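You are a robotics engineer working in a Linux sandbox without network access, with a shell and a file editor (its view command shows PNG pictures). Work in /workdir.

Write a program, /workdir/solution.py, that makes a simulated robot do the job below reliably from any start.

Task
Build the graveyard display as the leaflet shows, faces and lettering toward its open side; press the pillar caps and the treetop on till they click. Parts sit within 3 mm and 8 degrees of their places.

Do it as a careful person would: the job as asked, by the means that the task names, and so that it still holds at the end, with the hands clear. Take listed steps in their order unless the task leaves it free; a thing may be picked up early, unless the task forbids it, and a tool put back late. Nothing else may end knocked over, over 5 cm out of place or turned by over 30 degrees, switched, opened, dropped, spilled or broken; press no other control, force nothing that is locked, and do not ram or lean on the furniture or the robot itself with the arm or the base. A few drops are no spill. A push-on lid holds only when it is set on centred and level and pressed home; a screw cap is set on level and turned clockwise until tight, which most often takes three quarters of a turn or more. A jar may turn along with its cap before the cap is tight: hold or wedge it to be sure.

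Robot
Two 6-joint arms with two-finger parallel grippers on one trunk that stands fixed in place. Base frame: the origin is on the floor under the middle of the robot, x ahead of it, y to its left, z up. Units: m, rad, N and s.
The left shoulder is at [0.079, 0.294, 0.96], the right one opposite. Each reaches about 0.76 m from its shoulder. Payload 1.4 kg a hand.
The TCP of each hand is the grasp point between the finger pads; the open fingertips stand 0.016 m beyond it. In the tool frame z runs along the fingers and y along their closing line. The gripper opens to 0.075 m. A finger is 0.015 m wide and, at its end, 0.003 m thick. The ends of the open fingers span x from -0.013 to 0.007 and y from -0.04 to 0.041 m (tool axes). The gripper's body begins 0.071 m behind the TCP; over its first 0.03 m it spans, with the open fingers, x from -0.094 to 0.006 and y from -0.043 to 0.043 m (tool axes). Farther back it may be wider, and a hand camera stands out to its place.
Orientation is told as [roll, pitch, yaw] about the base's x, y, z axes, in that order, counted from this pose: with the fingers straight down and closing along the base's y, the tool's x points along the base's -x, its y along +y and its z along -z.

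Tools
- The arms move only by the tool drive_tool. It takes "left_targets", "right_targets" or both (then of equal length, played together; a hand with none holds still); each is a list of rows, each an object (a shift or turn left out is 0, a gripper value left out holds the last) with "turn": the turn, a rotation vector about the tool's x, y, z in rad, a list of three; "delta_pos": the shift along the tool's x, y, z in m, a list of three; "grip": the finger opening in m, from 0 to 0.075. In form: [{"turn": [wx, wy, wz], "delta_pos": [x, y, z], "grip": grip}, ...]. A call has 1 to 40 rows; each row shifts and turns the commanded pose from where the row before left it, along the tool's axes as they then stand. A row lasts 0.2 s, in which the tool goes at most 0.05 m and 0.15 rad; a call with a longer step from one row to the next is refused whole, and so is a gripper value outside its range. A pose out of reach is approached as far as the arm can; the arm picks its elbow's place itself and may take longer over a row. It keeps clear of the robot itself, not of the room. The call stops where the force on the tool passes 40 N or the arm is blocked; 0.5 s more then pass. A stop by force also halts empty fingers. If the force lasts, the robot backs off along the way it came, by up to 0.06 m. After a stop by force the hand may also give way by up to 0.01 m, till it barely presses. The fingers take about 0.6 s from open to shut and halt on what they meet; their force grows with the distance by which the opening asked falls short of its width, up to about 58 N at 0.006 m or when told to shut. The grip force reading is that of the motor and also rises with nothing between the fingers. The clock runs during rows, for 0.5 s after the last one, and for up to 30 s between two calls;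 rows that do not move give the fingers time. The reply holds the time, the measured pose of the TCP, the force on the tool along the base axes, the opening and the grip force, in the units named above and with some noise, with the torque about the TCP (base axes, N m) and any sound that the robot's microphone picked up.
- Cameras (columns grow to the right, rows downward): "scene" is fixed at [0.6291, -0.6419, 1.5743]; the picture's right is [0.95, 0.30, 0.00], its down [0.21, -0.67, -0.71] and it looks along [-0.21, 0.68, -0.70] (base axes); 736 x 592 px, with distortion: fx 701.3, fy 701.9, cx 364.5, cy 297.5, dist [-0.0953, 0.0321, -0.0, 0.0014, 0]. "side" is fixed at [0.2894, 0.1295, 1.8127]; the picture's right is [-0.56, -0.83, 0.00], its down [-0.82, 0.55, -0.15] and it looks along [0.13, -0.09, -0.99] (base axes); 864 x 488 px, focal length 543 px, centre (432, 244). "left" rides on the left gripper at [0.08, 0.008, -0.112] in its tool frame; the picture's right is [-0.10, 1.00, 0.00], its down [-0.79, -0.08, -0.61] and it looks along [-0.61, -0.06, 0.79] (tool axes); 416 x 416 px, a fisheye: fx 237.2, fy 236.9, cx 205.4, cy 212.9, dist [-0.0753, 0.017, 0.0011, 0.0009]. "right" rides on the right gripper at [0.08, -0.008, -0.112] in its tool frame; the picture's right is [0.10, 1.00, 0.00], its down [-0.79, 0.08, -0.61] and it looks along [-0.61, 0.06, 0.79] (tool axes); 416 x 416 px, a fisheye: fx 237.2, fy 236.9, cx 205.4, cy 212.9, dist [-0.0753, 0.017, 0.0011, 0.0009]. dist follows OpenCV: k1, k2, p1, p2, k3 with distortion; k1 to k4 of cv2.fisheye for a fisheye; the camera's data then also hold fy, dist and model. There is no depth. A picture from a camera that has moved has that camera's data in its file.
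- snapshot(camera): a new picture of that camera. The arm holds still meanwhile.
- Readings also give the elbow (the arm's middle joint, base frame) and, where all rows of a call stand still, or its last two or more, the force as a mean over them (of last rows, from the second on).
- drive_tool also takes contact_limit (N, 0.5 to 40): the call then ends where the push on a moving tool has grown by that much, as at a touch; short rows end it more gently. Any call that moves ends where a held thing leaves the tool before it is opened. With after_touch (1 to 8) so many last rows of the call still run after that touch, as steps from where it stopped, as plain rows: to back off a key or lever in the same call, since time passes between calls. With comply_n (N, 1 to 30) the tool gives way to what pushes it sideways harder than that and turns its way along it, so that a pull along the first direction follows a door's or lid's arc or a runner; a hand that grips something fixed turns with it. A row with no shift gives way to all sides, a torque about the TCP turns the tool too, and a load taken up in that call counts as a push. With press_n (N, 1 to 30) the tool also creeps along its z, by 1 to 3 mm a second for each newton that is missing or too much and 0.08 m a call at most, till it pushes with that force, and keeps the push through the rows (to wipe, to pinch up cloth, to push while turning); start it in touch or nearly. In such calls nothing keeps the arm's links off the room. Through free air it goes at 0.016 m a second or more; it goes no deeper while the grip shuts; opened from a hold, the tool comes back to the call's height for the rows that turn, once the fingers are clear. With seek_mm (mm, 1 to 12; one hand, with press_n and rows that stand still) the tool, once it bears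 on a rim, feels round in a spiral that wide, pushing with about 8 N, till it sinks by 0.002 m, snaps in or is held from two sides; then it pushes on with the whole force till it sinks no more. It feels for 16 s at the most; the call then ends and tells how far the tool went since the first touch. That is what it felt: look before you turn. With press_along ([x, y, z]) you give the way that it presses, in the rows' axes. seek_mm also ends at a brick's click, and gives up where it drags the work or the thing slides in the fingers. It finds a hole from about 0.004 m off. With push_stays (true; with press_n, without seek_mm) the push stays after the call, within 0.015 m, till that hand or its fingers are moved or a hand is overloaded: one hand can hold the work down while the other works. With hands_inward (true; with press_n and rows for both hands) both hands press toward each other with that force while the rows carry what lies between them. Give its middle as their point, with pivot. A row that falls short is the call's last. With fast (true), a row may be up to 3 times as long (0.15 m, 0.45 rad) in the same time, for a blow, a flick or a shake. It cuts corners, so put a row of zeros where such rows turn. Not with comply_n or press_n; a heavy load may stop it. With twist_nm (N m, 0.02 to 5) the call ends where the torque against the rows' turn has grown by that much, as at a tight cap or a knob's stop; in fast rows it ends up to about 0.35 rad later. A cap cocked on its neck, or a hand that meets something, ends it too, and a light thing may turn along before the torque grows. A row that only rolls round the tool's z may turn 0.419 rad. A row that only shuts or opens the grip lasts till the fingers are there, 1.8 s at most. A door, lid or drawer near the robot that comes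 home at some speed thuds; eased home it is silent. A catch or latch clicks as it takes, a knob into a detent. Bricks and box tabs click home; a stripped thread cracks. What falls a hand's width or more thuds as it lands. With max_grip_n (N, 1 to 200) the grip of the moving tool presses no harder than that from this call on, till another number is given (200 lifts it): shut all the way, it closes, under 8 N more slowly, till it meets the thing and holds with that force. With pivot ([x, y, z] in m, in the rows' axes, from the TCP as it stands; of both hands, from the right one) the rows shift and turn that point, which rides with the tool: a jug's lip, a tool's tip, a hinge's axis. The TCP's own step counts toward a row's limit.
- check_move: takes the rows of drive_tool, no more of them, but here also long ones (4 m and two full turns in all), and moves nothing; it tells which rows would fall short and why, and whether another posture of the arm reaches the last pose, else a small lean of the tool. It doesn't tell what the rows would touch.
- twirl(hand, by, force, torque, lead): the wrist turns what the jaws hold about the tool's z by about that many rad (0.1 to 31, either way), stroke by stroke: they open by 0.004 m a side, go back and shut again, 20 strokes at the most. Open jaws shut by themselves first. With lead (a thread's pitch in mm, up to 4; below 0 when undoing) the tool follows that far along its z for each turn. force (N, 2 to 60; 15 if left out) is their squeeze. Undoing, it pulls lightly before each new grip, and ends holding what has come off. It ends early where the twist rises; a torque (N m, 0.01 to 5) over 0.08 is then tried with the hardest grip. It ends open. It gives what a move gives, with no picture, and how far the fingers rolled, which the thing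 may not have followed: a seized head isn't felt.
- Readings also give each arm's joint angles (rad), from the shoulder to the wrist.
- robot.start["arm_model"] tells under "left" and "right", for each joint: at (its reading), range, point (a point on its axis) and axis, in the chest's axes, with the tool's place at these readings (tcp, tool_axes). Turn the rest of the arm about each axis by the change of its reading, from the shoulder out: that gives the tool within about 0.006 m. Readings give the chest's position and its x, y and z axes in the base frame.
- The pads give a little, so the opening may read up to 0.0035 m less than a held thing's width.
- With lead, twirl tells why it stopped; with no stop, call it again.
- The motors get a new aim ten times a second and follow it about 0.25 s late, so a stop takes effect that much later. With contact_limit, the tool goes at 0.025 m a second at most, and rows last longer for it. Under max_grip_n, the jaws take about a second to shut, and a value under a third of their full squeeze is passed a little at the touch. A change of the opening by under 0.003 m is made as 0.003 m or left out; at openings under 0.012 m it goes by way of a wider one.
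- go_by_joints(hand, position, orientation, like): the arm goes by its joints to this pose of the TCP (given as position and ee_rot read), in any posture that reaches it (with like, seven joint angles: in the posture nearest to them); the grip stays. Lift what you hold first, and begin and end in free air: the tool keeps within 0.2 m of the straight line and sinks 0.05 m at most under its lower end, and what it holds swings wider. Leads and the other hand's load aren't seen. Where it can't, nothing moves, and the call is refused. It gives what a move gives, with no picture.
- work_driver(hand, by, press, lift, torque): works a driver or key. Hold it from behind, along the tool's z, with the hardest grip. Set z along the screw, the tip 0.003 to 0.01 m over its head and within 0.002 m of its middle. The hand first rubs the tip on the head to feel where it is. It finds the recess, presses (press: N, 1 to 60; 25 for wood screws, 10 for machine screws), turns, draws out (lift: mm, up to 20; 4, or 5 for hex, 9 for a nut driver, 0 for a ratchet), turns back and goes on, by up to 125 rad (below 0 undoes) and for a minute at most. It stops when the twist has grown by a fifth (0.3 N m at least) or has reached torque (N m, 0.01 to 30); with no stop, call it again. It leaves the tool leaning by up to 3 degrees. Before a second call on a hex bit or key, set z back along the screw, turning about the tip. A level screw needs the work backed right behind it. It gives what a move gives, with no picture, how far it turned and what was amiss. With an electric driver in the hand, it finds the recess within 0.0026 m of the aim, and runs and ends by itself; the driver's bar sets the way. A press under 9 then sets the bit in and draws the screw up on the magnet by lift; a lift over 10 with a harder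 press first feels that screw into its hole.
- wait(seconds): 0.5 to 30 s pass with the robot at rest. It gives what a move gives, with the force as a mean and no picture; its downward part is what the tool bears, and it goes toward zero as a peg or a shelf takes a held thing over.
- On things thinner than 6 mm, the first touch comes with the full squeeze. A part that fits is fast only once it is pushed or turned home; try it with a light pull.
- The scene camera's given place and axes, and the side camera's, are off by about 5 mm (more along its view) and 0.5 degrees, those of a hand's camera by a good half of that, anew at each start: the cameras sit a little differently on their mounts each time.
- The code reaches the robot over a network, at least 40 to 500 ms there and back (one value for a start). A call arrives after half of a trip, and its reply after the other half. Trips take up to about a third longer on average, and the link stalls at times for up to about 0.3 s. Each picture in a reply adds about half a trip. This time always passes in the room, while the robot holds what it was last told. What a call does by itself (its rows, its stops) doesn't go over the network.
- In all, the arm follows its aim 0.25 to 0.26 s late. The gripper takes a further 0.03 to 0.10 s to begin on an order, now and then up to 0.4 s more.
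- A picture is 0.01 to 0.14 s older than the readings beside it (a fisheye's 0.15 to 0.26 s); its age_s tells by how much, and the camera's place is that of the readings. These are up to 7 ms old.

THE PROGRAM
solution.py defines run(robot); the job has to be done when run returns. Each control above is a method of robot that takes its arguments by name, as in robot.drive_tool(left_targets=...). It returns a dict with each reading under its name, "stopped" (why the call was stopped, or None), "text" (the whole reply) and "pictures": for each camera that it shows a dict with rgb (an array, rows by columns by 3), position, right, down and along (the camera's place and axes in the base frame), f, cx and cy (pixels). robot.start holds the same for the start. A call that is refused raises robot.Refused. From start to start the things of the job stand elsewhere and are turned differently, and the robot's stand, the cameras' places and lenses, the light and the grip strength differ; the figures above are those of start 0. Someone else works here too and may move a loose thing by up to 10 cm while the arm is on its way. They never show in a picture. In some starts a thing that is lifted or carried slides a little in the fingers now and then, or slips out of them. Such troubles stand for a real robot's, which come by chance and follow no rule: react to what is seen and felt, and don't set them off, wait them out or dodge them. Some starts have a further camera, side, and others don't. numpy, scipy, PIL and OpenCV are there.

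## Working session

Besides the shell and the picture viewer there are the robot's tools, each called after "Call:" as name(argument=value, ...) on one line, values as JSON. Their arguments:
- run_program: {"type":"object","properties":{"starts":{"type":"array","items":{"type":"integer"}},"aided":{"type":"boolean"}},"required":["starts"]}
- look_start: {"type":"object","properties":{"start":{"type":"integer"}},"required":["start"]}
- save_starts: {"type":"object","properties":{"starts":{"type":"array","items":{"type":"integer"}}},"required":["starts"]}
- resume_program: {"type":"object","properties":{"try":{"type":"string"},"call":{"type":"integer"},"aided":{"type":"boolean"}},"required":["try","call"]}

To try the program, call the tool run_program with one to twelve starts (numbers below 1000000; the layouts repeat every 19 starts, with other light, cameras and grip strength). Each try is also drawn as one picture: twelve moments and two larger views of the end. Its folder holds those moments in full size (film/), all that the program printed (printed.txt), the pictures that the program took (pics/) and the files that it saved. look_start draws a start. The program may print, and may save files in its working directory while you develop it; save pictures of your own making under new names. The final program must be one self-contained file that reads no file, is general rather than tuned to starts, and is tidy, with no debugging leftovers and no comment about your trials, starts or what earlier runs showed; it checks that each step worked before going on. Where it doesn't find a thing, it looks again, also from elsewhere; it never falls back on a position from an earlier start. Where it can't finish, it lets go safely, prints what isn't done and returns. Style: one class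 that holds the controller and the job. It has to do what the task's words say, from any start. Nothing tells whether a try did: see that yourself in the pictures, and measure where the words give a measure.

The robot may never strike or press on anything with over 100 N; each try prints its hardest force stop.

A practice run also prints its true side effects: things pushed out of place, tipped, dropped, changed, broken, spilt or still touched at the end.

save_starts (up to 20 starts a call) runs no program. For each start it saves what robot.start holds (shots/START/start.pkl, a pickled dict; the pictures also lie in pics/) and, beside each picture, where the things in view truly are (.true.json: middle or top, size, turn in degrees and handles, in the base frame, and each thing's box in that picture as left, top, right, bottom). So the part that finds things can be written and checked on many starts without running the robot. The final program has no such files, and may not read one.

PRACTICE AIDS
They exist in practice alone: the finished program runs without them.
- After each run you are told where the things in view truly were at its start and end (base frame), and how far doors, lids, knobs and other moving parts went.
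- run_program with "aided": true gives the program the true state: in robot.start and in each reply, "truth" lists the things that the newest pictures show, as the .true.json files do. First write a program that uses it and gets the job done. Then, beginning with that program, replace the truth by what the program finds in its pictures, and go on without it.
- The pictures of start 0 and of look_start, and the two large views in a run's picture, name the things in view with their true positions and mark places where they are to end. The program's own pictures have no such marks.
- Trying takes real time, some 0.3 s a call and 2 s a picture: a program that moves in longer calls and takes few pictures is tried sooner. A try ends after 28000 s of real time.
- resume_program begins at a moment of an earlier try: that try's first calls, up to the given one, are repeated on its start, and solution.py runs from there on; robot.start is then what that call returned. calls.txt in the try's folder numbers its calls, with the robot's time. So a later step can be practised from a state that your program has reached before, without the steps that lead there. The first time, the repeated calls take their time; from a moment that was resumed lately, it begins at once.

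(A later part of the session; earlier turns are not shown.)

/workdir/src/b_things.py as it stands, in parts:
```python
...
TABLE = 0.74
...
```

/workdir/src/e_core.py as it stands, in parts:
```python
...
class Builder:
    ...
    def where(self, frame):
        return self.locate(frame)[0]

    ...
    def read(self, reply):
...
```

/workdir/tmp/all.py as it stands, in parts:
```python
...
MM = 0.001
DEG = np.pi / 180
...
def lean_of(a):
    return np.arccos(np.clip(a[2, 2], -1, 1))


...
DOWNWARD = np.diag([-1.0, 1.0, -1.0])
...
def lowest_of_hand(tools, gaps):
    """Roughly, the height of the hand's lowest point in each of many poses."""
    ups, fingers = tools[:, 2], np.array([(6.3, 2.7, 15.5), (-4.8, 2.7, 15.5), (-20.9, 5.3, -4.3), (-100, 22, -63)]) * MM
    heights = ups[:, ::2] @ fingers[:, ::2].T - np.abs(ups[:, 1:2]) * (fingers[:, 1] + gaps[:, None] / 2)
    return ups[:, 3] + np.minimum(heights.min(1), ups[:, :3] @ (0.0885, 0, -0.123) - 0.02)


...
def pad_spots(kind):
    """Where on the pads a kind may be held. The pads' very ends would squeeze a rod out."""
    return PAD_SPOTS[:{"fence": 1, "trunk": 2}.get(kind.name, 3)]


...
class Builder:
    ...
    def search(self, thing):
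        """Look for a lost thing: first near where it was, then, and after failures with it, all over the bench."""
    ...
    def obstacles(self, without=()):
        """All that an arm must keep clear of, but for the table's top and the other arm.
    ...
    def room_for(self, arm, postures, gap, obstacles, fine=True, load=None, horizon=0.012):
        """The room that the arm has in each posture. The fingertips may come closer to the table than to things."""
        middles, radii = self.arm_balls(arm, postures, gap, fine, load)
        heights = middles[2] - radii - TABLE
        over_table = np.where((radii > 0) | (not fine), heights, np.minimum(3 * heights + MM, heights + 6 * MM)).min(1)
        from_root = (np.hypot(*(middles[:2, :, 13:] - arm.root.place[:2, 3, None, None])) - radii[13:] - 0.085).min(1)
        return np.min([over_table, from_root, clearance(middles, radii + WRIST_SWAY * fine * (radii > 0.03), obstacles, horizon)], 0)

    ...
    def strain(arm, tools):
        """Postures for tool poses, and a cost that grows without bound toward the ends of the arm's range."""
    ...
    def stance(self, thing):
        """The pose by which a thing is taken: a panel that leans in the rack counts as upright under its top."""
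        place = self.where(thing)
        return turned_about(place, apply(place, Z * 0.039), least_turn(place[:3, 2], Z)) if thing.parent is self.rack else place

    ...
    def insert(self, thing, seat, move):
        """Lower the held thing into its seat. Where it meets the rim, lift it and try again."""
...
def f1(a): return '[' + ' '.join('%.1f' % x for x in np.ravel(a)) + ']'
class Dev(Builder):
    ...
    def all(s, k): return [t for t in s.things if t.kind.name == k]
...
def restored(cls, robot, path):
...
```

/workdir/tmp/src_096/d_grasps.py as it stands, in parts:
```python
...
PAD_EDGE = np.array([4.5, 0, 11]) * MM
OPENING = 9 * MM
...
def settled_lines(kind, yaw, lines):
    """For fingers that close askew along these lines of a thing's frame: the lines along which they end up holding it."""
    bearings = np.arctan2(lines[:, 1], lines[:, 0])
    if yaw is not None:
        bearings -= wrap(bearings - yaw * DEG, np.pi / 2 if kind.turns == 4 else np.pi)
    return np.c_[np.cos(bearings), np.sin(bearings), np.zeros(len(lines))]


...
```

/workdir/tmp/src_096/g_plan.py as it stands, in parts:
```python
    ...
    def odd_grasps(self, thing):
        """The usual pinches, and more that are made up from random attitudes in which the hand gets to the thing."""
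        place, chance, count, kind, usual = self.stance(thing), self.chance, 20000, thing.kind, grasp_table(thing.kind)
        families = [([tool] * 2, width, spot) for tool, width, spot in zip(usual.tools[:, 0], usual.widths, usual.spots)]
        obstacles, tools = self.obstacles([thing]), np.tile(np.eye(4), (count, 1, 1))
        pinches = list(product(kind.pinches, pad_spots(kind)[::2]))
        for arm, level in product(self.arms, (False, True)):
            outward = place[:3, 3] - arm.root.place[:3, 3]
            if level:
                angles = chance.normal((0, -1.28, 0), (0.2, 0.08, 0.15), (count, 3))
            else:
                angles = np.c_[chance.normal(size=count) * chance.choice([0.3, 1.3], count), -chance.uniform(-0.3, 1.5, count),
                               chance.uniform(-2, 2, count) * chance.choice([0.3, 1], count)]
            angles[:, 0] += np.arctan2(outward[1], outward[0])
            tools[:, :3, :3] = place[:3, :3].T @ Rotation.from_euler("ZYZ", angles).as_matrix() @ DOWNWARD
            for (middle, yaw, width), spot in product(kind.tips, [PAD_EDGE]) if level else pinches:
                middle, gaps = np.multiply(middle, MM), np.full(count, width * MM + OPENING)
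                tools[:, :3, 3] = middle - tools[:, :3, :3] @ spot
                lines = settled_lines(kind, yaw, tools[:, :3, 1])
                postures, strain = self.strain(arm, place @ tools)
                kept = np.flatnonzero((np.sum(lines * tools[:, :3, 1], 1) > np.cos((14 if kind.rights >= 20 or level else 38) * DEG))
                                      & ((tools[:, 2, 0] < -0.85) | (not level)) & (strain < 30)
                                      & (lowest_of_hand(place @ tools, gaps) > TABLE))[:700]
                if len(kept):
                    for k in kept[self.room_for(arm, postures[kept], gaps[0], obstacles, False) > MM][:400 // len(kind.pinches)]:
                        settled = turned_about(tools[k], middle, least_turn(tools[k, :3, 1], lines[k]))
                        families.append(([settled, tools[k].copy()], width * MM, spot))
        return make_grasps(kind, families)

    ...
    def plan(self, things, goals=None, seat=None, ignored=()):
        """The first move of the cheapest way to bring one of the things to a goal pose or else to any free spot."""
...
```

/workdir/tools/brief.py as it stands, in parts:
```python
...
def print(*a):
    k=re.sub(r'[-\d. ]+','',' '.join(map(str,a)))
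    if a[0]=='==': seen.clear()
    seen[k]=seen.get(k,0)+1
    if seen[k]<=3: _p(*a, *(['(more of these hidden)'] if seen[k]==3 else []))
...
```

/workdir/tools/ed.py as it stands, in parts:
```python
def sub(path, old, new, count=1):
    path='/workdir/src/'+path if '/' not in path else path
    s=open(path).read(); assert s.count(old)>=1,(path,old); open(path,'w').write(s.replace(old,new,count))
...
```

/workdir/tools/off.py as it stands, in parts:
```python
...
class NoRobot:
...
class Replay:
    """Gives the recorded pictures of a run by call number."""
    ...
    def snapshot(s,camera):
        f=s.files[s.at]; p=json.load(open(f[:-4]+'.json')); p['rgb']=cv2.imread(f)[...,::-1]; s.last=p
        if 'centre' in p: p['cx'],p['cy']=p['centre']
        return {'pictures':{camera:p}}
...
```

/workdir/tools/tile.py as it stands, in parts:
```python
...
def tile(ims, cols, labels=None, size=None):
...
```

```bash
cd /workdir; for r in runs/101_start*; do echo == $r; awk '/PLAN|TROUBLE no way/{f=1} f&&NF>1' $r/printed.txt | grep -v "Setback\|plinth\|stand q\|rack q\|END" | sed 's/  */ /g' | cut -c1-140 | head -14; done
```

```text
== runs/101_start2004
36 PLAN t116 cpu31 aside pillar [805.9 230.6] left cost 7.8 to [532.8 122.1] tilts 70 70 w25 z54 lean True
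38 pillar q0.10 s0.6 b0.32 
40 landed [-0.2 -0.3 0.0 -0.2 0.0 -0.1] [-3.5 0.5 1.1]
41 LAND gap 36.0 top in tool [4.5 0.4 11.1] up [-9.4 0.8 -3.4] x [-1.8 7.1 6.8]
41 pillar q0.10 s0.7 b0.12 
41 LAND then top in tool [4.5 -0.1 10.2] up [-9.4 0.8 -3.4] x [-1.8 7.1 6.8]
42 grip 24.8 of 25.0, 15.9 N
45 pull 2.50 24.80 15.60 [6.7 -0.2 30.1 -0.1 -2.9 0.1]
48 pillar q0.14 s4.2 b1.00 held [54.4 0.0 27.7]
51 pillar q0.21 s1.5 b1.00 held [54.7 -2.3 25.3]
55 pillar q0.20 s1.1 b0.34 
Not done: yellow pumpkin, orange pumpkin, mound, cross, headstone, doll, ghost, trunk, back left pillar, back right pillar, front left pilla
== runs/101_start2023
36 PLAN t108 cpu22 aside pillar [806.5 231.1] left cost 30.4 to [532.3 122.0] tilts 70 70 w25 z53 lean True
38 pillar q0.07 s0.9 b0.40 
40 landed [0.4 -0.7 2.0 -0.1 -0.3 0.0] [-3.7 0.4 0.6]
43 landed [0.6 -0.4 0.7 -0.1 -0.4 -0.2] [-3.0 0.2 1.5]
44 LAND gap 36.0 top in tool [5.4 0.1 10.5] up [-9.4 0.7 -3.4] x [-1.9 7.1 6.8]
44 pillar q0.07 s1.0 b0.26 
44 LAND then top in tool [5.4 -0.1 9.4] up [-9.4 0.8 -3.4] x [-1.8 7.1 6.8]
45 grip 24.8 of 25.0, 11.9 N
48 pull 2.50 24.80 11.70 [5.3 0.7 24.9 -0.0 -2.5 0.1]
51 pillar q0.10 s3.6 b1.00 held [57.1 0.0 26.3]
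53 pillar q0.17 s1.4 b1.00 held [57.2 -1.9 24.0]
57 pillar q0.17 s1.4 b0.43 
Not done: yellow pumpkin, orange pumpkin, mound, cross, headstone, doll, ghost, trunk, back left pillar, back right pillar, front left pilla
== runs/101_start2042
40 PLAN t133 cpu23 aside pillar [804.7 230.9] left cost 7.2 to [521.8 121.5] tilts 69 69 w25 z54 lean True
42 pillar q0.09 s0.8 b0.37 
44 landed [0.7 0.1 3.2 -0.2 -0.5 -0.2] [-3.5 1.2 1.6]
46 landed [0.4 -0.1 1.8 -0.1 -0.5 -0.3] [-3.5 0.7 0.8]
47 LAND gap 36.0 top in tool [6.4 -0.2 11.2] up [-9.4 0.6 -3.5] x [-1.9 7.4 6.4]
47 pillar q0.09 s1.4 b0.19 
47 LAND then top in tool [5.4 0.1 10.7] up [-9.4 0.6 -3.5] x [-1.9 7.4 6.5]
48 grip 24.8 of 25.0, 21.4 N
53 pillar q0.18 s1.7 b1.00 held [44.4 -0.0 28.6]
53 PLAN t159 cpu25 aside pillar [800.6 232.2] left cost 1.0 DUMP [429.4 98.9 762.4]
55 pillar q0.28 s2.9 b1.00 held [42.4 0.0 27.9]
59 pillar q0.14 s3.7 b0.72 
Not done: yellow pumpkin, orange pumpkin, mound, cross, headstone, doll, ghost, trunk, back left pillar, back right pillar, front left pilla
== runs/101_start2061
40 TROUBLE no way to move the pillar
41 TROUBLE no way to move the pillar
Not done: yellow pumpkin, orange pumpkin, mound, cross, headstone, doll, ghost, trunk, back left pillar, back right pillar, front left pilla
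== runs/101_start2080
38 TROUBLE no way to move the pillar
39 PLAN t146 cpu24 aside pillar [808.0 229.4] left cost 10.6 to [444.3 111.2] tilts 70 70 w25 z54 lean True
41 pillar q0.11 s1.9 b0.34 
43 landed [-0.5 -0.2 0.7 0.2 -0.2 -0.3] [-2.3 0.2 1.1]
44 LAND gap 36.0 top in tool [5.0 0.3 11.6] up [-9.4 0.9 -3.4] x [-1.8 7.1 6.9]
44 pillar q0.13 s2.1 b0.13 
44 LAND then top in tool [4.1 3.1 9.6] up [-9.3 0.9 -3.5] x [-1.8 7.3 6.6]
45 grip 24.6 of 25.0, 16.0 N
48 pull 2.50 24.60 15.70 [8.7 -0.4 32.5 -0.1 -4.1 0.0]
51 pillar q0.13 s1.5 b1.00 held [54.2 0.0 27.8]
53 pillar q0.21 s1.5 b1.00 held [53.1 -0.5 26.2]
57 pillar q0.15 s1.3 b0.46 
Not done: yellow pumpkin, orange pumpkin, mound, cross, headstone, doll, ghost, trunk, back left pillar, back right pillar, front left pilla
== runs/101_start2099
38 PLAN t127 cpu23 aside pillar [805.9 229.1] left cost 7.3 to [531.8 120.4] tilts 70 70 w25 z54 lean True
40 pillar q0.09 s2.2 b0.32 
40 TROUBLE there is no room for the hand
42 PLAN t139 cpu25 aside pillar [804.8 227.0] left cost 6.6 to [441.8 102.1] tilts 70 70 w25 z54 lean True
44 pillar q0.12 s3.2 b0.35 
46 landed [0.7 0.4 3.1 0.1 -0.5 -0.1] [-2.5 0.1 1.0]
48 landed [0.2 -0.1 0.9 -0.1 -0.3 0.0] [-3.4 0.4 1.2]
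49 LAND gap 38.9 top in tool [5.5 -0.1 11.0] up [-9.4 0.9 -3.4] x [-1.6 7.4 6.5]
49 pillar q0.09 s1.1 b0.24 
49 LAND then top in tool [5.2 0.7 10.3] up [-9.4 0.9 -3.4] x [-1.6 7.4 6.5]
50 grip 24.8 of 25.0, 16.2 N
53 pull 2.50 24.80 15.70 [7.5 0.3 30.9 -0.2 -3.3 -0.0]
56 pillar q0.13 s3.6 b1.00 held [55.0 0.0 27.4]
58 pillar q0.22 s2.0 b1.00 held [54.6 -1.6 24.3]
== runs/101_start2118
42 PLAN t139 cpu28 aside pillar [806.2 229.4] left cost 36.7 to [523.4 120.5] tilts 70 62 w18 z49 lean True
44 pillar q0.13 s1.3 b0.36 
44 TROUBLE there is no room for the hand
46 PLAN t153 cpu30 aside pillar [806.0 229.6] left cost 13.6 to [544.0 280.1] tilts 69 70 w25 z54 lean True
48 pillar q0.12 s2.6 b0.37 
48 TROUBLE there is no room for the hand
Not done: yellow pumpkin, orange pumpkin, mound, cross, headstone, doll, ghost, trunk, back left pillar, back right pillar, front left pilla
== runs/101_start2137
42 PLAN t136 cpu25 aside pillar [803.6 231.5] left cost 6.3 to [531.9 121.9] tilts 69 70 w25 z54 lean True
44 pillar q0.12 s1.2 b0.38 
46 landed [0.3 -0.3 1.4 -0.1 -0.4 -0.3] [-3.3 0.9 0.7]
47 LAND gap 35.8 top in tool [6.1 0.2 11.1] up [-9.4 0.5 -3.4] x [-1.9 7.5 6.4]
47 pillar q0.13 s1.6 b0.24 
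47 LAND then top in tool [5.5 2.2 10.9] up [-9.4 0.5 -3.4] x [-2.0 7.4 6.4]
48 grip 24.6 of 25.0, 8.8 N
51 pull 2.50 24.60 8.60 [6.1 0.0 27.4 -0.1 -2.8 -0.0]
54 pillar q0.15 s2.4 b1.00 held [54.3 0.0 28.3]
56 pillar q0.18 s1.2 b1.00 held [53.1 0.0 27.9]
60 pillar q0.23 s1.4 b0.43 
Not done: yellow pumpkin, orange pumpkin, mound, cross, headstone, doll, ghost, trunk, back left pillar, back right pillar, front left pilla
== runs/101_start2156
38 PLAN t140 cpu25 aside pillar [805.3 227.4] left cost 14.3 to [531.8 119.4] tilts 70 70 w25 z54 lean True
40 pillar q0.11 s0.6 b0.33 
42 landed [-0.8 -0.6 1.2 -0.4 -0.2 -0.2] [-2.7 0.9 0.5]
43 LAND gap 36.0 top in tool [5.5 0.9 11.9] up [-9.4 0.7 -3.4] x [-1.7 7.7 6.2]
43 pillar q0.10 s0.7 b0.16 
43 LAND then top in tool [5.7 0.9 10.8] up [-9.4 0.7 -3.4] x [-1.7 7.7 6.2]
44 grip 24.6 of 25.0, 9.4 N
47 pull 2.50 24.60 9.70 [8.0 -0.5 33.8 -0.1 -3.9 -0.1]
50 pillar q0.19 s4.0 b1.00 held [48.0 -0.0 27.8]
50 PLAN t162 cpu27 aside pillar [807.1 229.6] left cost 1.1 DUMP [428.1 93.7 760.7]
52 pillar q0.19 s2.9 b1.00 held [46.4 0.3 27.3]
56 pillar q0.10 s4.6 b0.55 
Not done: yellow pumpkin, orange pumpkin, mound, cross, headstone, doll, ghost, trunk, back left pillar, back right pillar, front left pilla
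== runs/101_start408
36 PLAN t100 cpu25 aside pillar [808.1 228.1] left cost 20.6 to [523.9 120.3] tilts 70 70 w25 z53 lean True
38 pillar q0.12 s0.5 b0.36 
40 landed [-0.3 0.2 -0.6 0.2 -0.2 -0.2] [-3.7 0.9 -0.1]
41 LAND gap 35.9 top in tool [3.9 -0.0 11.2] up [-9.4 0.9 -3.4] x [3.1 6.8 -6.6]
41 pillar q0.13 s0.7 b0.22 
41 LAND then top in tool [4.0 -0.3 9.4] up [-9.4 0.9 -3.4] x [3.1 6.8 -6.7]
42 grip 25.3 of 25.0, 7.8 N
45 pull 2 25.30 7.50 [6.2 -0.1 24.1 -0.1 -3.1 0.0]
48 pillar q0.16 s1.5 b1.00 held [48.1 -0.0 27.6]
48 PLAN t132 cpu27 aside pillar [805.0 231.0] left cost 1.3 DUMP [434.7 90.1 761.2]
50 pillar q0.16 s2.0 b1.00 held [48.3 -0.6 26.4]
54 pillar q0.09 s4.8 b0.57 
Not done: yellow pumpkin, orange pumpkin, mound, cross, headstone, doll, ghost, trunk, back left pillar, back right pillar, front left pilla
```

```bash
cd /workdir && sed -n 13,26p src/b_things.py; python - <<'E'
exec(open('/workdir/tools/off.py').read())
sys.path.insert(0,'/workdir/tools'); from tile import tile
ims=[];names=[]
for run,ns in (('100_start408',[408]),('101_start408',[38,41,43]),('101_start2080',[41,44,46]),('101_start2042',[42,47,49])):
    R=Replay(run)
    for n in ns:
        R.at=n; p=R.snapshot('left')['pictures']['left']; im=np.ascontiguousarray(p['rgb'][::-1,::-1,::-1])
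        print(run,n,np.round(p['position'],4),np.round(p['along'],3),np.round(p['right'],3))
        ims.append((255*(cv2.resize(im[170:330,130:290],None,fx=2.2,fy=2.2,interpolation=cv2.INTER_CUBIC)/255.)**.7).astype('uint8')); names.append(run[-4:]+' '+str(n))
cv2.imwrite('/workdir/tmp/a.png',tile(ims,4,names))
E
```

```text
def pillar_shape():
    grooves = [solid(block(s * 10.1, 0, 10, 5.2, 11.8, 70), "groove") for s in (-1, 1)]
    grooves += [solid(block(0, s * 10.1, 5.2, 10, 11.8, 70), "groove") for s in (-1, 1)]
    return model([solid(block(0, 0, 18, 18, 0, 10.6), "stone"),
                  solid(block(0, 0, 17.7, 17.7, 9.6, 57.2), "stone", grooves),
                  solid(lathe([(4.3, 56), (4.3, 61.3), (1.9, 64.3)], sides=10), "stone")])


def cap_shape():
    return model([solid(lathe([(11.5, 0), (11.7, 5), (11.3, 7.4), (3, 8.8)], sides=16), "stone",
                        [solid(lathe([(4.2, -3), (4.2, 7)], sides=10), "groove")]),
                  solid(egg((0, 0, 16), (6.65, 6.65, 6.5)), "stone")])


100_start408 408 [0.68 0.37 0.79] [ 0.58 -0.8   0.17] [0.55 0.53 0.64]
101_start408 38 [0.64 0.3  0.78] [ 0.86 -0.42  0.3 ] [0.36 0.9  0.25]
101_start408 41 [0.68 0.29 0.77] [ 0.86 -0.42  0.29] [0.35 0.9  0.26]
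101_start408 43 [0.68 0.29 0.76] [ 0.86 -0.41  0.28] [0.35 0.9  0.25]
101_start2080 41 [0.64 0.3  0.78] [ 0.87 -0.42  0.28] [0.35 0.9  0.26]
101_start2080 44 [0.68 0.28 0.77] [ 0.86 -0.42  0.28] [0.35 0.9  0.26]
101_start2080 46 [0.68 0.28 0.77] [ 0.87 -0.41  0.28] [0.34 0.9  0.26]
101_start2042 42 [0.64 0.3  0.79] [ 0.87 -0.41  0.28] [0.36 0.9  0.23]
101_start2042 47 [0.68 0.29 0.77] [ 0.86 -0.42  0.29] [0.36 0.9  0.23]
101_start2042 49 [0.67 0.29 0.76] [ 0.87 -0.41  0.27] [0.36 0.91 0.23]
```

View /workdir/tmp/a.png

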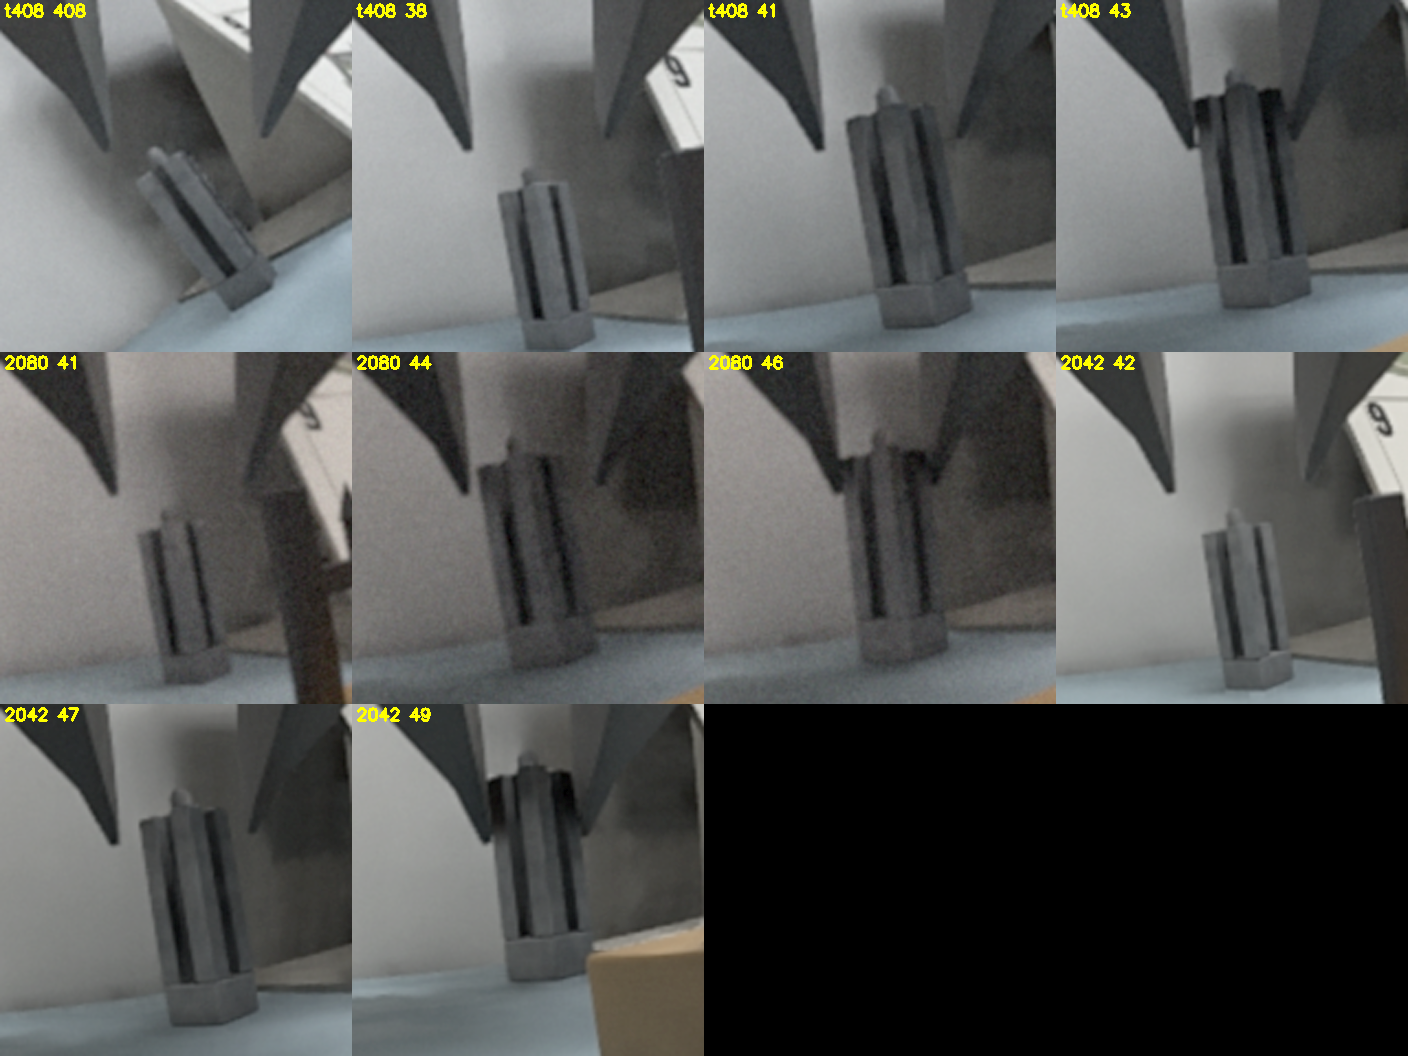

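```bash
cd /workdir && python - <<'E'
import glob,re,collections
rows=[]
for f in sorted(glob.glob('runs/0[6-9]*/printed.txt')):
    L=[re.sub(' +',' ',l.strip()) for l in open(f) if l.strip()]
    for i,l in enumerate(L):
        if ' PLAN ' in l and 'lean True' in l and not re.search('fence|trunk|cross',l):
            out=[]
            for m in L[i+1:i+14]:
                if ' PLAN ' in m: break
                if ' grip ' in m: out.append(m.split('grip ')[1])
                if 'TROUBLE' in m: out.append(m.split('TROUBLE ')[1][:28]); break
                if ' held ' in m: out.append('held'); break
            m=re.search(r'cpu\d+ (.*?) \[(.*?)\] (\w+) cost (\S+) .*tilts (\d+) \d+ (w\d+ z-?\d+)',l)
            if m: rows.append((m.group(1).split()[-1].split(':')[-1],f.split('/')[1],m.group(2),m.group(4),m.group(5),m.group(6),' | '.join(out)))
print(len(rows), collections.Counter(r[0] for r in rows))
for r in rows:
    if r[0] in('pillar','headstone') and 'no room' not in r[-1] and 'get through' not in r[-1]: print(*r)
E
```

```text
58 Counter({'pillar': 14, 'headstone': 13, 'treetop': 9, 'pumpkin': 8, 'mound': 4, 'cap': 4, 'doll': 3, 'ghost': 3})
pillar 064_start237 803.1 230.3 7.4 69 w25 z53 24.6 of 25.0, 14.8 N | held
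headstone 066_start309 716.3 -254.4 5.6 47 w10 z42 9.2 of 10.0, 32.2 N | held
headstone 066_start310 650.1 -229.4 11.8 29 w10 z42 9.5 of 10.0, 22.2 N | held
pillar 068_start313 804.7 229.8 32.3 69 w18 z49 17.6 of 18.0, 11.9 N | held
headstone 069_start328 716.7 -251.0 6.5 43 w10 z42 9.9 of 10.0, 9.4 N | held
headstone 069_start329 653.6 -227.0 10.5 27 w10 z42 9.7 of 10.0, 13.8 N | held
pillar 069_start332 806.7 228.9 8.9 70 w25 z54 25.5 of 25.0, 14.5 N | held
pillar 072_start1 513.7 117.3 15.2 24 w18 z49 18.2 of 18.0, 10.0 N | held
headstone 072_start5 713.6 -250.9 6.3 45 w10 z42 9.5 of 10.0, 30.5 N | held
headstone 072_start9 529.8 191.1 14.8 8 w30 z34 32.0 of 30.0, 11.1 N | held
headstone 073_start16 361.0 -7.9 34.1 6 w30 z34 31.8 of 30.0, 8.7 N
headstone 073_start16 422.8 -52.1 11.8 42 w30 z34 the fingers do not get to th
pillar 073_start28 807.1 233.0 17.6 70 w25 z53 24.5 of 25.0, 15.0 N | held
pillar 073_start29 624.5 57.1 14.3 39 w18 z24 17.8 of 18.0, 14.5 N | held
headstone 087_start1013 652.1 -230.2 8.7 28 w10 z42 9.5 of 10.0, 24.9 N | held
pillar 087_start1016 804.5 226.9 9.7 70 w25 z54 24.6 of 25.0, 14.8 N | held
pillar 087_start1020 503.2 47.4 33.9 29 w18 z49 the fingers do not get to th
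pillar 087_start1020 502.9 48.2 30.4 29 w18 z49 17.7 of 18.0, 10.2 N | held
pillar 087_start1035 803.8 232.2 9.3 70 w25 z54 24.6 of 25.0, 15.2 N | held
pillar 087_start1054 803.9 231.0 8.7 70 w25 z53 24.3 of 25.0, 15.3 N | held
headstone 098_start405 651.9 -232.5 10.4 27 w10 z42 9.6 of 10.0, 17.9 N | held
headstone 099_start404 715.9 -253.4 7.1 44 w10 z28 9.6 of 10.0, 17.3 N | held
headstone 099_start405 645.7 -222.2 27.3 23 w10 z42 the fingers do not get to th
```

```bash
cd /workdir && sed -n 155,212p src/b_things.py; sed -n 84,139p src/d_grasps.py; sed -n 155,215p src/d_grasps.py
```

```text
def make_kind(name, shape, turns, pinches=(), rests=(), rights=0, bulk=None, rough=0.2, vivid=1.0, face=(), tips=()):
    """turns: in how many yaws it looks the same. pinches: middle, yaw of the closing line (None for any) and width.

    rests: what points up when it lies on the table. rights: from what lean, in degrees, it falls upright.
    rough: by how many mm the model is off. vivid: how well its paints stand out from the table.
    face: marks that tell its front, as dark spots, plain spots beside them, their normal and their contrast.
    tips: pinches at its very top, for the pads' lower edges when the arm is stretched out level."""
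    rests = [np.array(up) / norm(up) for up in (Z, *rests)]
    return Record(name=name, shape=shape, turns=turns, pinches=pinches, rights=rights, bulk=bulk or shape, grasps=None,
                  rough=rough * MM, vivid=vivid, face=face, tips=tips, rests=rests, usual=rests[name == "treetop"],
                  points=skin(bulk or shape, 0.006),
                  dots=dotted(shape, 240 if shape.radius < 0.06 else 900))


def upright_pinches(heights, yaw, width):
    return [((0, 0, z), yaw, width) for z in heights]


KINDS = {kind.name: kind for kind in [
    make_kind("plinth", plinth_shape(), 1, [((*(a + b) / 2, 24), np.arctan2(*(b - a)[::-1]) / DEG, norm(b - a) + 5.4)
                                            for a, b in zip(PEGS, PEGS[1:])], rough=0.08),
    make_kind("rack", rack_shape(), 2), make_kind("stand", stand_shape(), 1), make_kind("leaflet", leaflet_shape(), 1),
    make_kind("yellow pumpkin", pumpkin_shape("yellow", (7.5, 9.8, 11.3, 11.2, 9.2, 5), 18.3, 23.6), ROUND,
              upright_pinches([8], None, 23), PUMPKIN_RESTS, 44, rough=0.4),
    make_kind("orange pumpkin", pumpkin_shape("orange", (8, 12.3, 14.7, 14.6, 12, 5), 23.5, 28.8), ROUND,
              upright_pinches([11], None, 30), PUMPKIN_RESTS, 44, rough=0.4),
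    make_kind("mound", mound_shape(), 2, upright_pinches([10, 19.5], 0, 24) + upright_pinches([10, 19.5], 90, 32),
              [X, Y, -Z], 20, rough=0.3),
    make_kind("cross", cross_shape(), 2, upright_pinches([26, 41, 51], 90, 8) + upright_pinches([26, 53], 0, 12)
              + [((0, y, 41.5), 0, 28) for y in (0, -3, 3)], [Y], tips=[((0, 0, 53.5), 0, 12), ((0, 0, 53.5), 90, 8)]),
    make_kind("headstone", headstone_shape(), 1, upright_pinches([28, 42], 90, 10) + upright_pinches([22], 0, 30)
              + [((0, y, 34), 0, 30) for y in (0, -3, 3)],
              [X, -X, Y, -Y], face=[([(x, -5, z) for x in np.arange(-9, 10, 1.5) for z in (38.5, 41, 43.5)],
                                     [(x, -5, z) for x in np.arange(-8, 9, 2) for z in (21, 24, 47.5)], -Y, 0.16)]),
    make_kind("doll", doll_shape(), 1, upright_pinches([15.5], None, 22), [X, -X, -Y, (0, 1, 0.2)], 12,
              bulk=model([solid(lathe([(11.5, 0), (11.5, 20), (10, 38), (5, 45)], sides=16), "dress"),
                          solid(block(0, -10, 21, 16, 0, 7), "white")]), rough=0.5, vivid=0.5),
    make_kind("ghost", ghost_shape(), 1, upright_pinches([12, 20], None, 22), [X, -X, Y, -Y], 18, rough=0.4,
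              face=[([(x, y, z)], [(0.9 * x, 0.9 * y, z + 4.5), (x, y, z - 4.5), (x - 3.8, y + 1, z), (x + 3.8, y + 1, z)],
                     np.array([x, y, 2]) / norm([x, y, 2]), 0.6)
                    for x, y, z in ((-3.85, -8.9, 28.9), (3.85, -8.9, 28.9), (0, -10.3, 21.9))]),
    make_kind("trunk", trunk_shape(), ROUND, upright_pinches([26, 40, 54], None, 14), [X], 7,
              tips=[((0, 0, 57.5), None, 12.3), ((0, 0, 65.7), None, 5.6)]),
    make_kind("pillar", pillar_shape(), 4, upright_pinches([24, 37, 49], 0, 18), [X], 8,
              tips=[((0, 0, 53.5), 0, 18), ((0, 0, 53.5), 45, 25)]),
    make_kind("fence", fence_shape(), 2, [((x, 0, 39), 90, 4) for x in (0, -30, 30)], [Y],
              bulk=model([solid(block(0, 0, 125, 4, 0, 44), "iron")]), rough=0.12),
    make_kind("cap", cap_shape(), ROUND, upright_pinches([7], None, 23.4), [X, (0.9, 0, -0.42)], 30),
    make_kind("treetop", treetop_shape(), 1, upright_pinches([6], None, 17),
              [(-0.06, -0.99, 0.1), (0.89, 0.44, 0.1), (-0.8, 0.6, 0.1)], rough=0.4)]}


def make_seat(name, kind, x, y, z, depth, yaw=0, on=(), base="plinth"):
    """A place for a part on a base: how deep the part goes in, and the seats whose parts carry it."""
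    return Record(name=name, kind=KINDS[kind], place=pose(np.array([x, y, z]) * MM, rot_z(yaw * DEG)),
                  depth=depth * MM, on=on, base=base, clicks=kind in ("cap", "treetop"))
FORK_PRESSES = np.array([pose(FORK, hand_turn(yaw * DEG, 15 * DEG)) @ pose(-FINGERTIPS) for yaw in (0, 180, 50, 230, 117, 297)])
FENCE_HOLDS = np.array([pose((x, 0, 0.039), hand_turn(yaw * DEG, tilt * DEG)) @ pose(-PAD_SPOTS[0])
                        for x, yaw, tilt in product((-0.03, 0, 0.03), (0, 180), (0, 20, 40))])
PAST_TWIGS = [((0, 0, z), closing + 180 * (tilt > 0), tilt, 17)
              for z, closing, tilt in product((4, 6), range(-6, 10, 3), (-57, -54, -51, -48, -34, -31, 70, 73, 76, 79))]
FENCE_LEANS = (0, -8, 8, -14, 14, -19, 19, -23, 23, -26, 26, -30, 30)
SLOT_LEAN = 15 * DEG
SOFT_PINCH = 2.2 * MM
HARD_SQUEEZE = 42
FLAT_SIDED = ("mound", "cross", "headstone", "pillar")
IN_PLANE = np.array([True, False, True, False, True, False])
OVERHANG = 16.5 * MM
RAKE = 50 * MM


def pad_spots(kind):
    """Where on the pads a kind may be held. The pads' very ends would squeeze a rod out."""
    return PAD_SPOTS[:{"fence": 1, "trunk": 2}.get(kind.name, 3)]


def room_round(kind, tools, gaps, back):
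    """The room that the fingers, opened so wide and drawn back so far, have beside the thing that they pinch."""
    room, own = np.zeros(len(tools)), [make_obstacle(kind.bulk, np.eye(4))]
    for gap in np.unique(gaps):
        balls, alike = hand_balls((-1, 1), gap, True), np.flatnonzero(gaps == gap)
        for rows in np.array_split(alike, 1 + len(alike) // 300):
            room[rows] = clearance(carried(tools[rows] @ pose(-Z * back), balls), balls[:, 3], own, 0.002)
    return room


def make_grasps(kind, families):
    """A table of pinches by family and variant. Any variant of a family leaves the thing held alike.

    A family gives the hold and poses askew to it from which the thing settles into it, the width, and the spot on the pads."""
    tools, widths, spots = (np.array(column) for column in zip(*families))
    kept = room_round(kind, tools[:, 0], widths, 0) > -1.6 * MM
    tools, widths, spots = tools[kept], widths[kept], spots[kept]
    skews = np.linalg.norm(np.cross(tools[:, :, :3, 1], tools[:, :1, :3, 1]), axis=-1)
    openings = widths[:, None] + OPENING + np.round(12 * skews) * 2 * MM
    middles = tools[:, 0, :3, 3] + (tools[:, 0, :3, :3] @ spots[..., None])[..., 0]
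    costs = (spots[:, 2:] > 12 * MM) + skews / (8 * DEG) + (skews / 0.36) ** 6 + (8 + 60 * skews) * np.abs(middles[:, :1])
    costs += 250 * np.abs(middles[:, 1:2]) * (kind.name != "plinth")
    if kind.name == "fence":
        hidden_post = np.abs(tools[:, :1, 0] @ CAMERA_MOUNTS[1][:, 3]) < 0.095
        costs += np.where(widths[:, None] < 10 * MM, 1.2 * hidden_post, np.where(skews < 0.01, 0, np.inf))
    for column, back in product(range(tools.shape[1]), (0, 0.012, 0.026)):
        rows = np.flatnonzero(np.isfinite(costs[:, 0] + costs[:, column]))
        room = room_round(kind, tools[rows, column], openings[rows, column], back)
        costs[rows, column] += np.where(room > 0.3 * MM, 2 - room / MM, np.inf)
    kept = np.isfinite(costs[:, 0])
    columns = np.tile(np.arange(tools.shape[1]), kind.turns)
    spins = np.repeat([pose(rotation=rot_z(2 * np.pi * k / kind.turns)) for k in range(kind.turns)], tools.shape[1], 0)
    return Record(tools=spins @ tools[kept][:, columns], held=spins @ tools[kept, :1], openings=openings[kept][:, columns],
                  costs=costs[kept][:, columns], widths=widths[kept], spots=spots[kept], leaning=columns > 0, spins=spins)


        holds = [(np.multiply(middle, MM), hand_turn((closing - 90) * DEG, tilt * DEG), width * MM, spot)
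                 for (middle, closing, tilt, width), spot in product(pinches, pad_spots(kind))]
        holds += edge_pinches() if kind.name == "fence" else []
        kind.grasps = make_grasps(kind, [([pose(middle, rot_x(lean * DEG) @ attitude) @ pose(-spot) for lean in leans], width, spot)
                                         for middle, attitude, width, spot in holds])
    return kind.grasps


def ledges(holder):
    """Poses of a fence that lies on a block with its top edge standing out over a side, in the block's frame."""
    size = holder.solids[0].corners.max(0)
    for side in range(4):
        ahead, across = (size[1], size[0]) if side % 2 == 0 else (size[0], size[1])
        for along in (-0.03, 0, 0.03) if across > 0.06 else (0,):
            yield pose(rotation=rot_z(side * 90 * DEG)) @ pose((along, 0.044 - OVERHANG - ahead, size[2] + 2 * MM), rot_x(90 * DEG))


def settled_lines(kind, yaw, lines):
    """For fingers that close askew along these lines of a thing's frame: the lines along which they end up holding it."""
    bearings = np.arctan2(lines[:, 1], lines[:, 0])
    if yaw is not None:
        bearings -= wrap(bearings - yaw * DEG, np.pi / 2 if kind.turns == 4 else np.pi)
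    return np.c_[np.cos(bearings), np.sin(bearings), np.zeros(len(lines))]


def with_hold(grasps, hold, width, spot):
    """The table with a hand's present hold as its first family."""
    tools, row = grasps.spins @ hold, np.zeros(len(grasps.spins))
    first = dict(tools=tools, held=tools, openings=row + width + OPENING, costs=row, widths=width, spots=spot)
    return Record(leaning=grasps.leaning, **{name: np.concatenate([[value], getattr(grasps, name)]) for name, value in first.items()})


def make_move(arm, grasps, family, variant):
    return Record(arm=arm, width=grasps.widths[family], spot=grasps.spots[family],
                  grasp=grasps.tools[family, variant], held=grasps.held[family, variant],
                  opening=grasps.openings[family, variant], leaning=grasps.leaning[variant])


def approaches(tools, rise):
    """The tool poses, and poses on the ways to them along the fingers and from above."""
    return np.array([tools] + [way for k in (0.4, 1) for way in (tools @ pose(-Z * k * STAND_OFF), pose(Z * k * rise) @ tools)])


def resting(shape, rotation, x, y, floor=TABLE):
    """The pose of a shape that is turned so and lies on a floor with its middle over x, y."""
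    middle = rotation @ shape.middle
    return pose((x - middle[0], y - middle[1], floor - (shape.corners @ rotation[2]).min()), rotation)
```

```bash
cd /workdir && sed -n 146,155p src/d_grasps.py; cat > tmp/t600.py <<'E'
exec(open('/workdir/tools/off.py').read())
import io,contextlib
for run in sorted(glob.glob('/workdir/runs/101_start*')):
    run=run.split('/')[-1]
    fs=sorted(glob.glob(f'/workdir/runs/{run}/state_*.pkl'))
    s=restored(Dev,NoRobot(),fs[1]); t=max(s.all('pillar'),key=lambda t:s.where(t)[0,3]); arm=s.arms[0]; s.busy=t
    place=s.stance(t); ob=s.obstacles([t]); out=[]
    for (middle,yaw,width) in t.kind.tips:
        n=60000; tools=np.tile(np.eye(4),(n,1,1)); outward=place[:3,3]-arm.root.place[:3,3]
        ang=s.chance.normal((0,-1.28,0),(.25,.1,.2),(n,3)); a0=ang.copy(); ang[:,0]+=np.arctan2(outward[1],outward[0])
        tools[:,:3,:3]=place[:3,:3].T@Rotation.from_euler('ZYZ',ang).as_matrix()@DOWNWARD
        tools[:,:3,3]=np.multiply(middle,MM)-tools[:,:3,:3]@PAD_EDGE
        lines=settled_lines(t.kind,yaw,tools[:,:3,1]); sk=np.arccos(np.clip(np.sum(lines*tools[:,:3,1],1),-1,1))/DEG
        P,st=s.strain(arm,place@tools); k=np.flatnonzero((sk<14)&(st<30))[:3000]
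        if not len(k): out.append('none'); continue
        r=s.room_for(arm,P[k],width*MM+OPENING,ob,True); rc=s.room_for(arm,P[k],width*MM+OPENING,ob,False); b=np.argmin(st[k]*.5+3*MM/np.maximum(r-.7*MM,1e-9)+sk[k]/8)
        out.append(f'w{width}: n{len(k)} coarse {(rc>MM).sum()} fine {(r>MM).sum()} maxroom {r.max()*1e3:.1f} best room {r[b]*1e3:.1f}/{rc[b]*1e3:.1f} st {st[k][b]:.1f} sk {sk[k][b]:.0f} ang {f1(a0[k][b]/DEG)}')
    print(run[4:],f1(place[:3,3]*1e3),*out)
E
python tmp/t600.py
```

```text
def grasp_table(kind):
    """The usual ways to pinch a kind."""
    if not kind.grasps:
        leans, pinches = FENCE_LEANS if kind.name == "fence" else (0,), PAST_TWIGS * (kind.name == "treetop")
        for middle, yaw, width in kind.pinches:
            yaws = np.arange(12, 372, 15) if yaw is None else np.arange(yaw, yaw + 360, 90 if kind.turns == 4 else 180)
            pinches += product([middle], yaws[yaws - yaws[0] < 360 / kind.turns], range(-180, 180, 10), [width])
        holds = [(np.multiply(middle, MM), hand_turn((closing - 90) * DEG, tilt * DEG), width * MM, spot)
start2004 [805.9 230.6 740.0] w18: n1219 coarse 0 fine 0 maxroom -12.8 best room -41.7/-41.7 st 1.4 sk 9 ang [23.1 -87.4 2.2] w25: n3000 coarse 55 fine 37 maxroom 3.4 best room 2.0/2.0 st 2.3 sk 5 ang [-12.2 -71.0 -5.6]
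start2023 [806.5 231.1 740.0] w18: n1625 coarse 0 fine 0 maxroom -11.0 best room -39.6/-39.6 st 1.7 sk 7 ang [23.6 -86.6 1.7] w25: n3000 coarse 27 fine 14 maxroom 1.9 best room 1.9/1.9 st 5.3 sk 2 ang [-13.6 -70.7 -2.5]
start2042 [802.2 230.9 740.0] w18: n560 coarse 0 fine 0 maxroom -12.7 best room -33.4/-33.4 st 1.4 sk 11 ang [25.3 -84.0 4.6] w25: n3000 coarse 69 fine 59 maxroom 5.3 best room 4.2/4.2 st 2.5 sk 6 ang [-13.7 -69.9 -2.7]
start2061 [804.2 229.9 740.0] w18: n1019 coarse 0 fine 0 maxroom -13.8 best room -42.2/-42.2 st 1.4 sk 9 ang [24.3 -87.6 3.9] w25: n3000 coarse 0 fine 0 maxroom -1.9 best room -25.6/-25.6 st 0.8 sk 1 ang [-12.9 -81.0 -0.2]
start2080 [807.7 229.5 740.0] w18: n1230 coarse 0 fine 0 maxroom -13.8 best room -43.9/-43.9 st 1.6 sk 9 ang [22.9 -88.3 3.9] w25: n3000 coarse 15 fine 11 maxroom 1.9 best room 1.9/1.9 st 5.8 sk 12 ang [-17.6 -71.7 -10.8]
start2099 [803.3 229.4 740.0] w18: n647 coarse 0 fine 0 maxroom -12.9 best room -43.6/-43.6 st 1.5 sk 10 ang [25.3 -88.2 3.9] w25: n3000 coarse 68 fine 66 maxroom 5.2 best room 4.2/4.2 st 2.7 sk 6 ang [-13.6 -70.0 -4.0]
start2118 [806.6 229.6 740.0] w18: n575 coarse 0 fine 0 maxroom -16.5 best room -41.7/-41.7 st 1.6 sk 11 ang [23.1 -87.4 2.2] w25: n3000 coarse 8 fine 5 maxroom 1.8 best room 1.6/1.3 st 5.3 sk 9 ang [-15.7 -71.2 -6.8]
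start2137 [805.0 231.6 740.0] w18: n635 coarse 0 fine 0 maxroom -15.4 best room -42.2/-42.2 st 1.5 sk 11 ang [24.3 -87.6 3.9] w25: n3000 coarse 46 fine 40 maxroom 3.9 best room 3.2/3.2 st 3.8 sk 6 ang [-14.0 -70.4 -4.0]
start2156 [802.4 228.5 740.0] w18: n635 coarse 0 fine 0 maxroom -14.5 best room -33.4/-33.4 st 1.4 sk 11 ang [25.3 -84.0 4.6] w25: n3000 coarse 76 fine 58 maxroom 4.5 best room 3.2/3.2 st 2.1 sk 7 ang [-14.0 -70.4 -4.0]
start408 [808.1 228.1 740.0] w18: n669 coarse 0 fine 0 maxroom -16.9 best room -41.5/-41.5 st 1.5 sk 11 ang [22.1 -87.3 2.7] w25: n3000 coarse 18 fine 14 maxroom 2.3 best room 1.9/1.9 st 4.2 sk 9 ang [-14.0 -71.3 -8.2]
```

```bash
cd /workdir && PYTHONPATH=tools python - <<'E'
from ed import *
sub('src/g_plan.py','''        """The usual pinches, and more that are made up from random attitudes in which the hand gets to the thing."""
''','''        """The usual pinches, and more that are made up from random attitudes in which the hand gets to the thing.

        A pillar that stands free topples in a pinch that is far askew, so that is a last resort."""
''')
sub('src/g_plan.py','''        pinches = list(product(kind.pinches, pad_spots(kind)[::2]))
''','''        pinches = list(product(kind.pinches, pad_spots(kind)[::2]))
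        tottery = kind.name == "pillar" and thing.parent is None and lean_of(place) < 45 * DEG and thing.failures < 5
''')
sub('src/g_plan.py','''                kept = np.flatnonzero((np.sum(lines * tools[:, :3, 1], 1) > np.cos((14 if kind.rights >= 20 or level else 38) * DEG))
                                      & ((tools[:, 2, 0] < -0.85) | (not level)) & (strain < 30)
                                      & (lowest_of_hand(place @ tools, gaps) > TABLE))[:700]
''','''                skew = 14 if kind.rights >= 20 or level else 18 if tottery else 38
                kept = np.flatnonzero((np.sum(lines * tools[:, :3, 1], 1) > np.cos(skew * DEG))
                                      & ((tools[:, 2, 0] < -0.85) | (not level)) & (strain < 30)
                                      & (lowest_of_hand(place @ tools, gaps) > TABLE))[:3000 if level else 700]
''')
E
cat > tmp/t601.py <<'E'
exec(open('/workdir/tools/off.py').read())
from multiprocessing import Pool
def one(run):
    run=run.split('/')[-1]
    fs=sorted(glob.glob(f'/workdir/runs/{run}/state_*.pkl'))
    s=restored(Dev,NoRobot(),fs[1]); t=max(s.all('pillar'),key=lambda t:s.where(t)[0,3]); s.busy=t; s.reserved=[]; out=[]
    for f in range(7):
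        t.failures=f; t0=time.process_time(); m=s.plan([t])
        out.append(f'{f}:'+(f'c{m.cost:.0f} w{m.width*1e3:.0f} sk{np.degrees(np.arccos(abs(m.grasp[:3,1]@m.held[:3,1]))):.0f}' if m else '-')+f' {time.process_time()-t0:.0f}s')
    return run[4:]+' '+' | '.join(out)
with Pool(10) as p: print('\n'.join(p.map(one,sorted(glob.glob('/workdir/runs/101_start*')))))
E
python tmp/t601.py
```

```text
start2004 0:c8 w25 sk5 1s | 1:c6 w25 sk5 1s | 2:c5 w25 sk7 1s | 3:c5 w25 sk11 1s | 4:c5 w25 sk11 1s | 5:c5 w25 sk9 1s | 6:c6 w25 sk10 1s
start2023 0:c30 w25 sk4 1s | 1:c7 w25 sk6 1s | 2:c6 w25 sk6 1s | 3:c6 w25 sk10 1s | 4:c5 w25 sk11 1s | 5:c5 w25 sk9 1s | 6:c5 w25 sk12 1s
start2042 0:c5 w25 sk6 2s | 1:c5 w25 sk6 2s | 2:c5 w25 sk9 2s | 3:c5 w25 sk10 2s | 4:c5 w25 sk10 2s | 5:c5 w25 sk9 2s | 6:c5 w25 sk14 2s
start2061 0:- 1s | 1:- 1s | 2:c13 w25 sk2 1s | 3:c8 w25 sk5 1s | 4:c7 w25 sk5 2s | 5:c6 w25 sk4 1s | 6:c6 w25 sk6 1s
start2080 0:c32 w25 sk5 1s | 1:c8 w25 sk7 1s | 2:c7 w25 sk12 1s | 3:c6 w25 sk10 1s | 4:c6 w25 sk12 1s | 5:c6 w25 sk12 1s | 6:c6 w25 sk10 1s
start2099 0:c6 w25 sk5 2s | 1:c5 w25 sk9 2s | 2:c5 w25 sk7 2s | 3:c5 w25 sk13 2s | 4:c5 w25 sk13 2s | 5:c5 w25 sk10 2s | 6:c5 w25 sk7 2s
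start2118 0:- 1s | 1:c11 w25 sk6 1s | 2:c7 w25 sk7 1s | 3:c6 w25 sk9 1s | 4:c6 w25 sk11 1s | 5:c6 w25 sk9 1s | 6:c5 w25 sk9 1s
start2137 0:c7 w25 sk5 1s | 1:c6 w25 sk6 2s | 2:c5 w25 sk9 1s | 3:c5 w25 sk10 2s | 4:c5 w25 sk10 1s | 5:c5 w25 sk9 1s | 6:c5 w25 sk9 1s
start2156 0:c5 w25 sk5 2s | 1:c5 w25 sk6 2s | 2:c5 w25 sk7 2s | 3:c5 w25 sk9 2s | 4:c5 w25 sk5 2s | 5:c5 w25 sk12 2s | 6:c5 w25 sk8 2s
start408 0:c21 w25 sk5 1s | 1:c11 w25 sk9 1s | 2:c7 w25 sk10 1s | 3:c6 w25 sk12 1s | 4:c6 w25 sk13 1s | 5:c6 w25 sk11 1s | 6:c6 w25 sk12 1s
```

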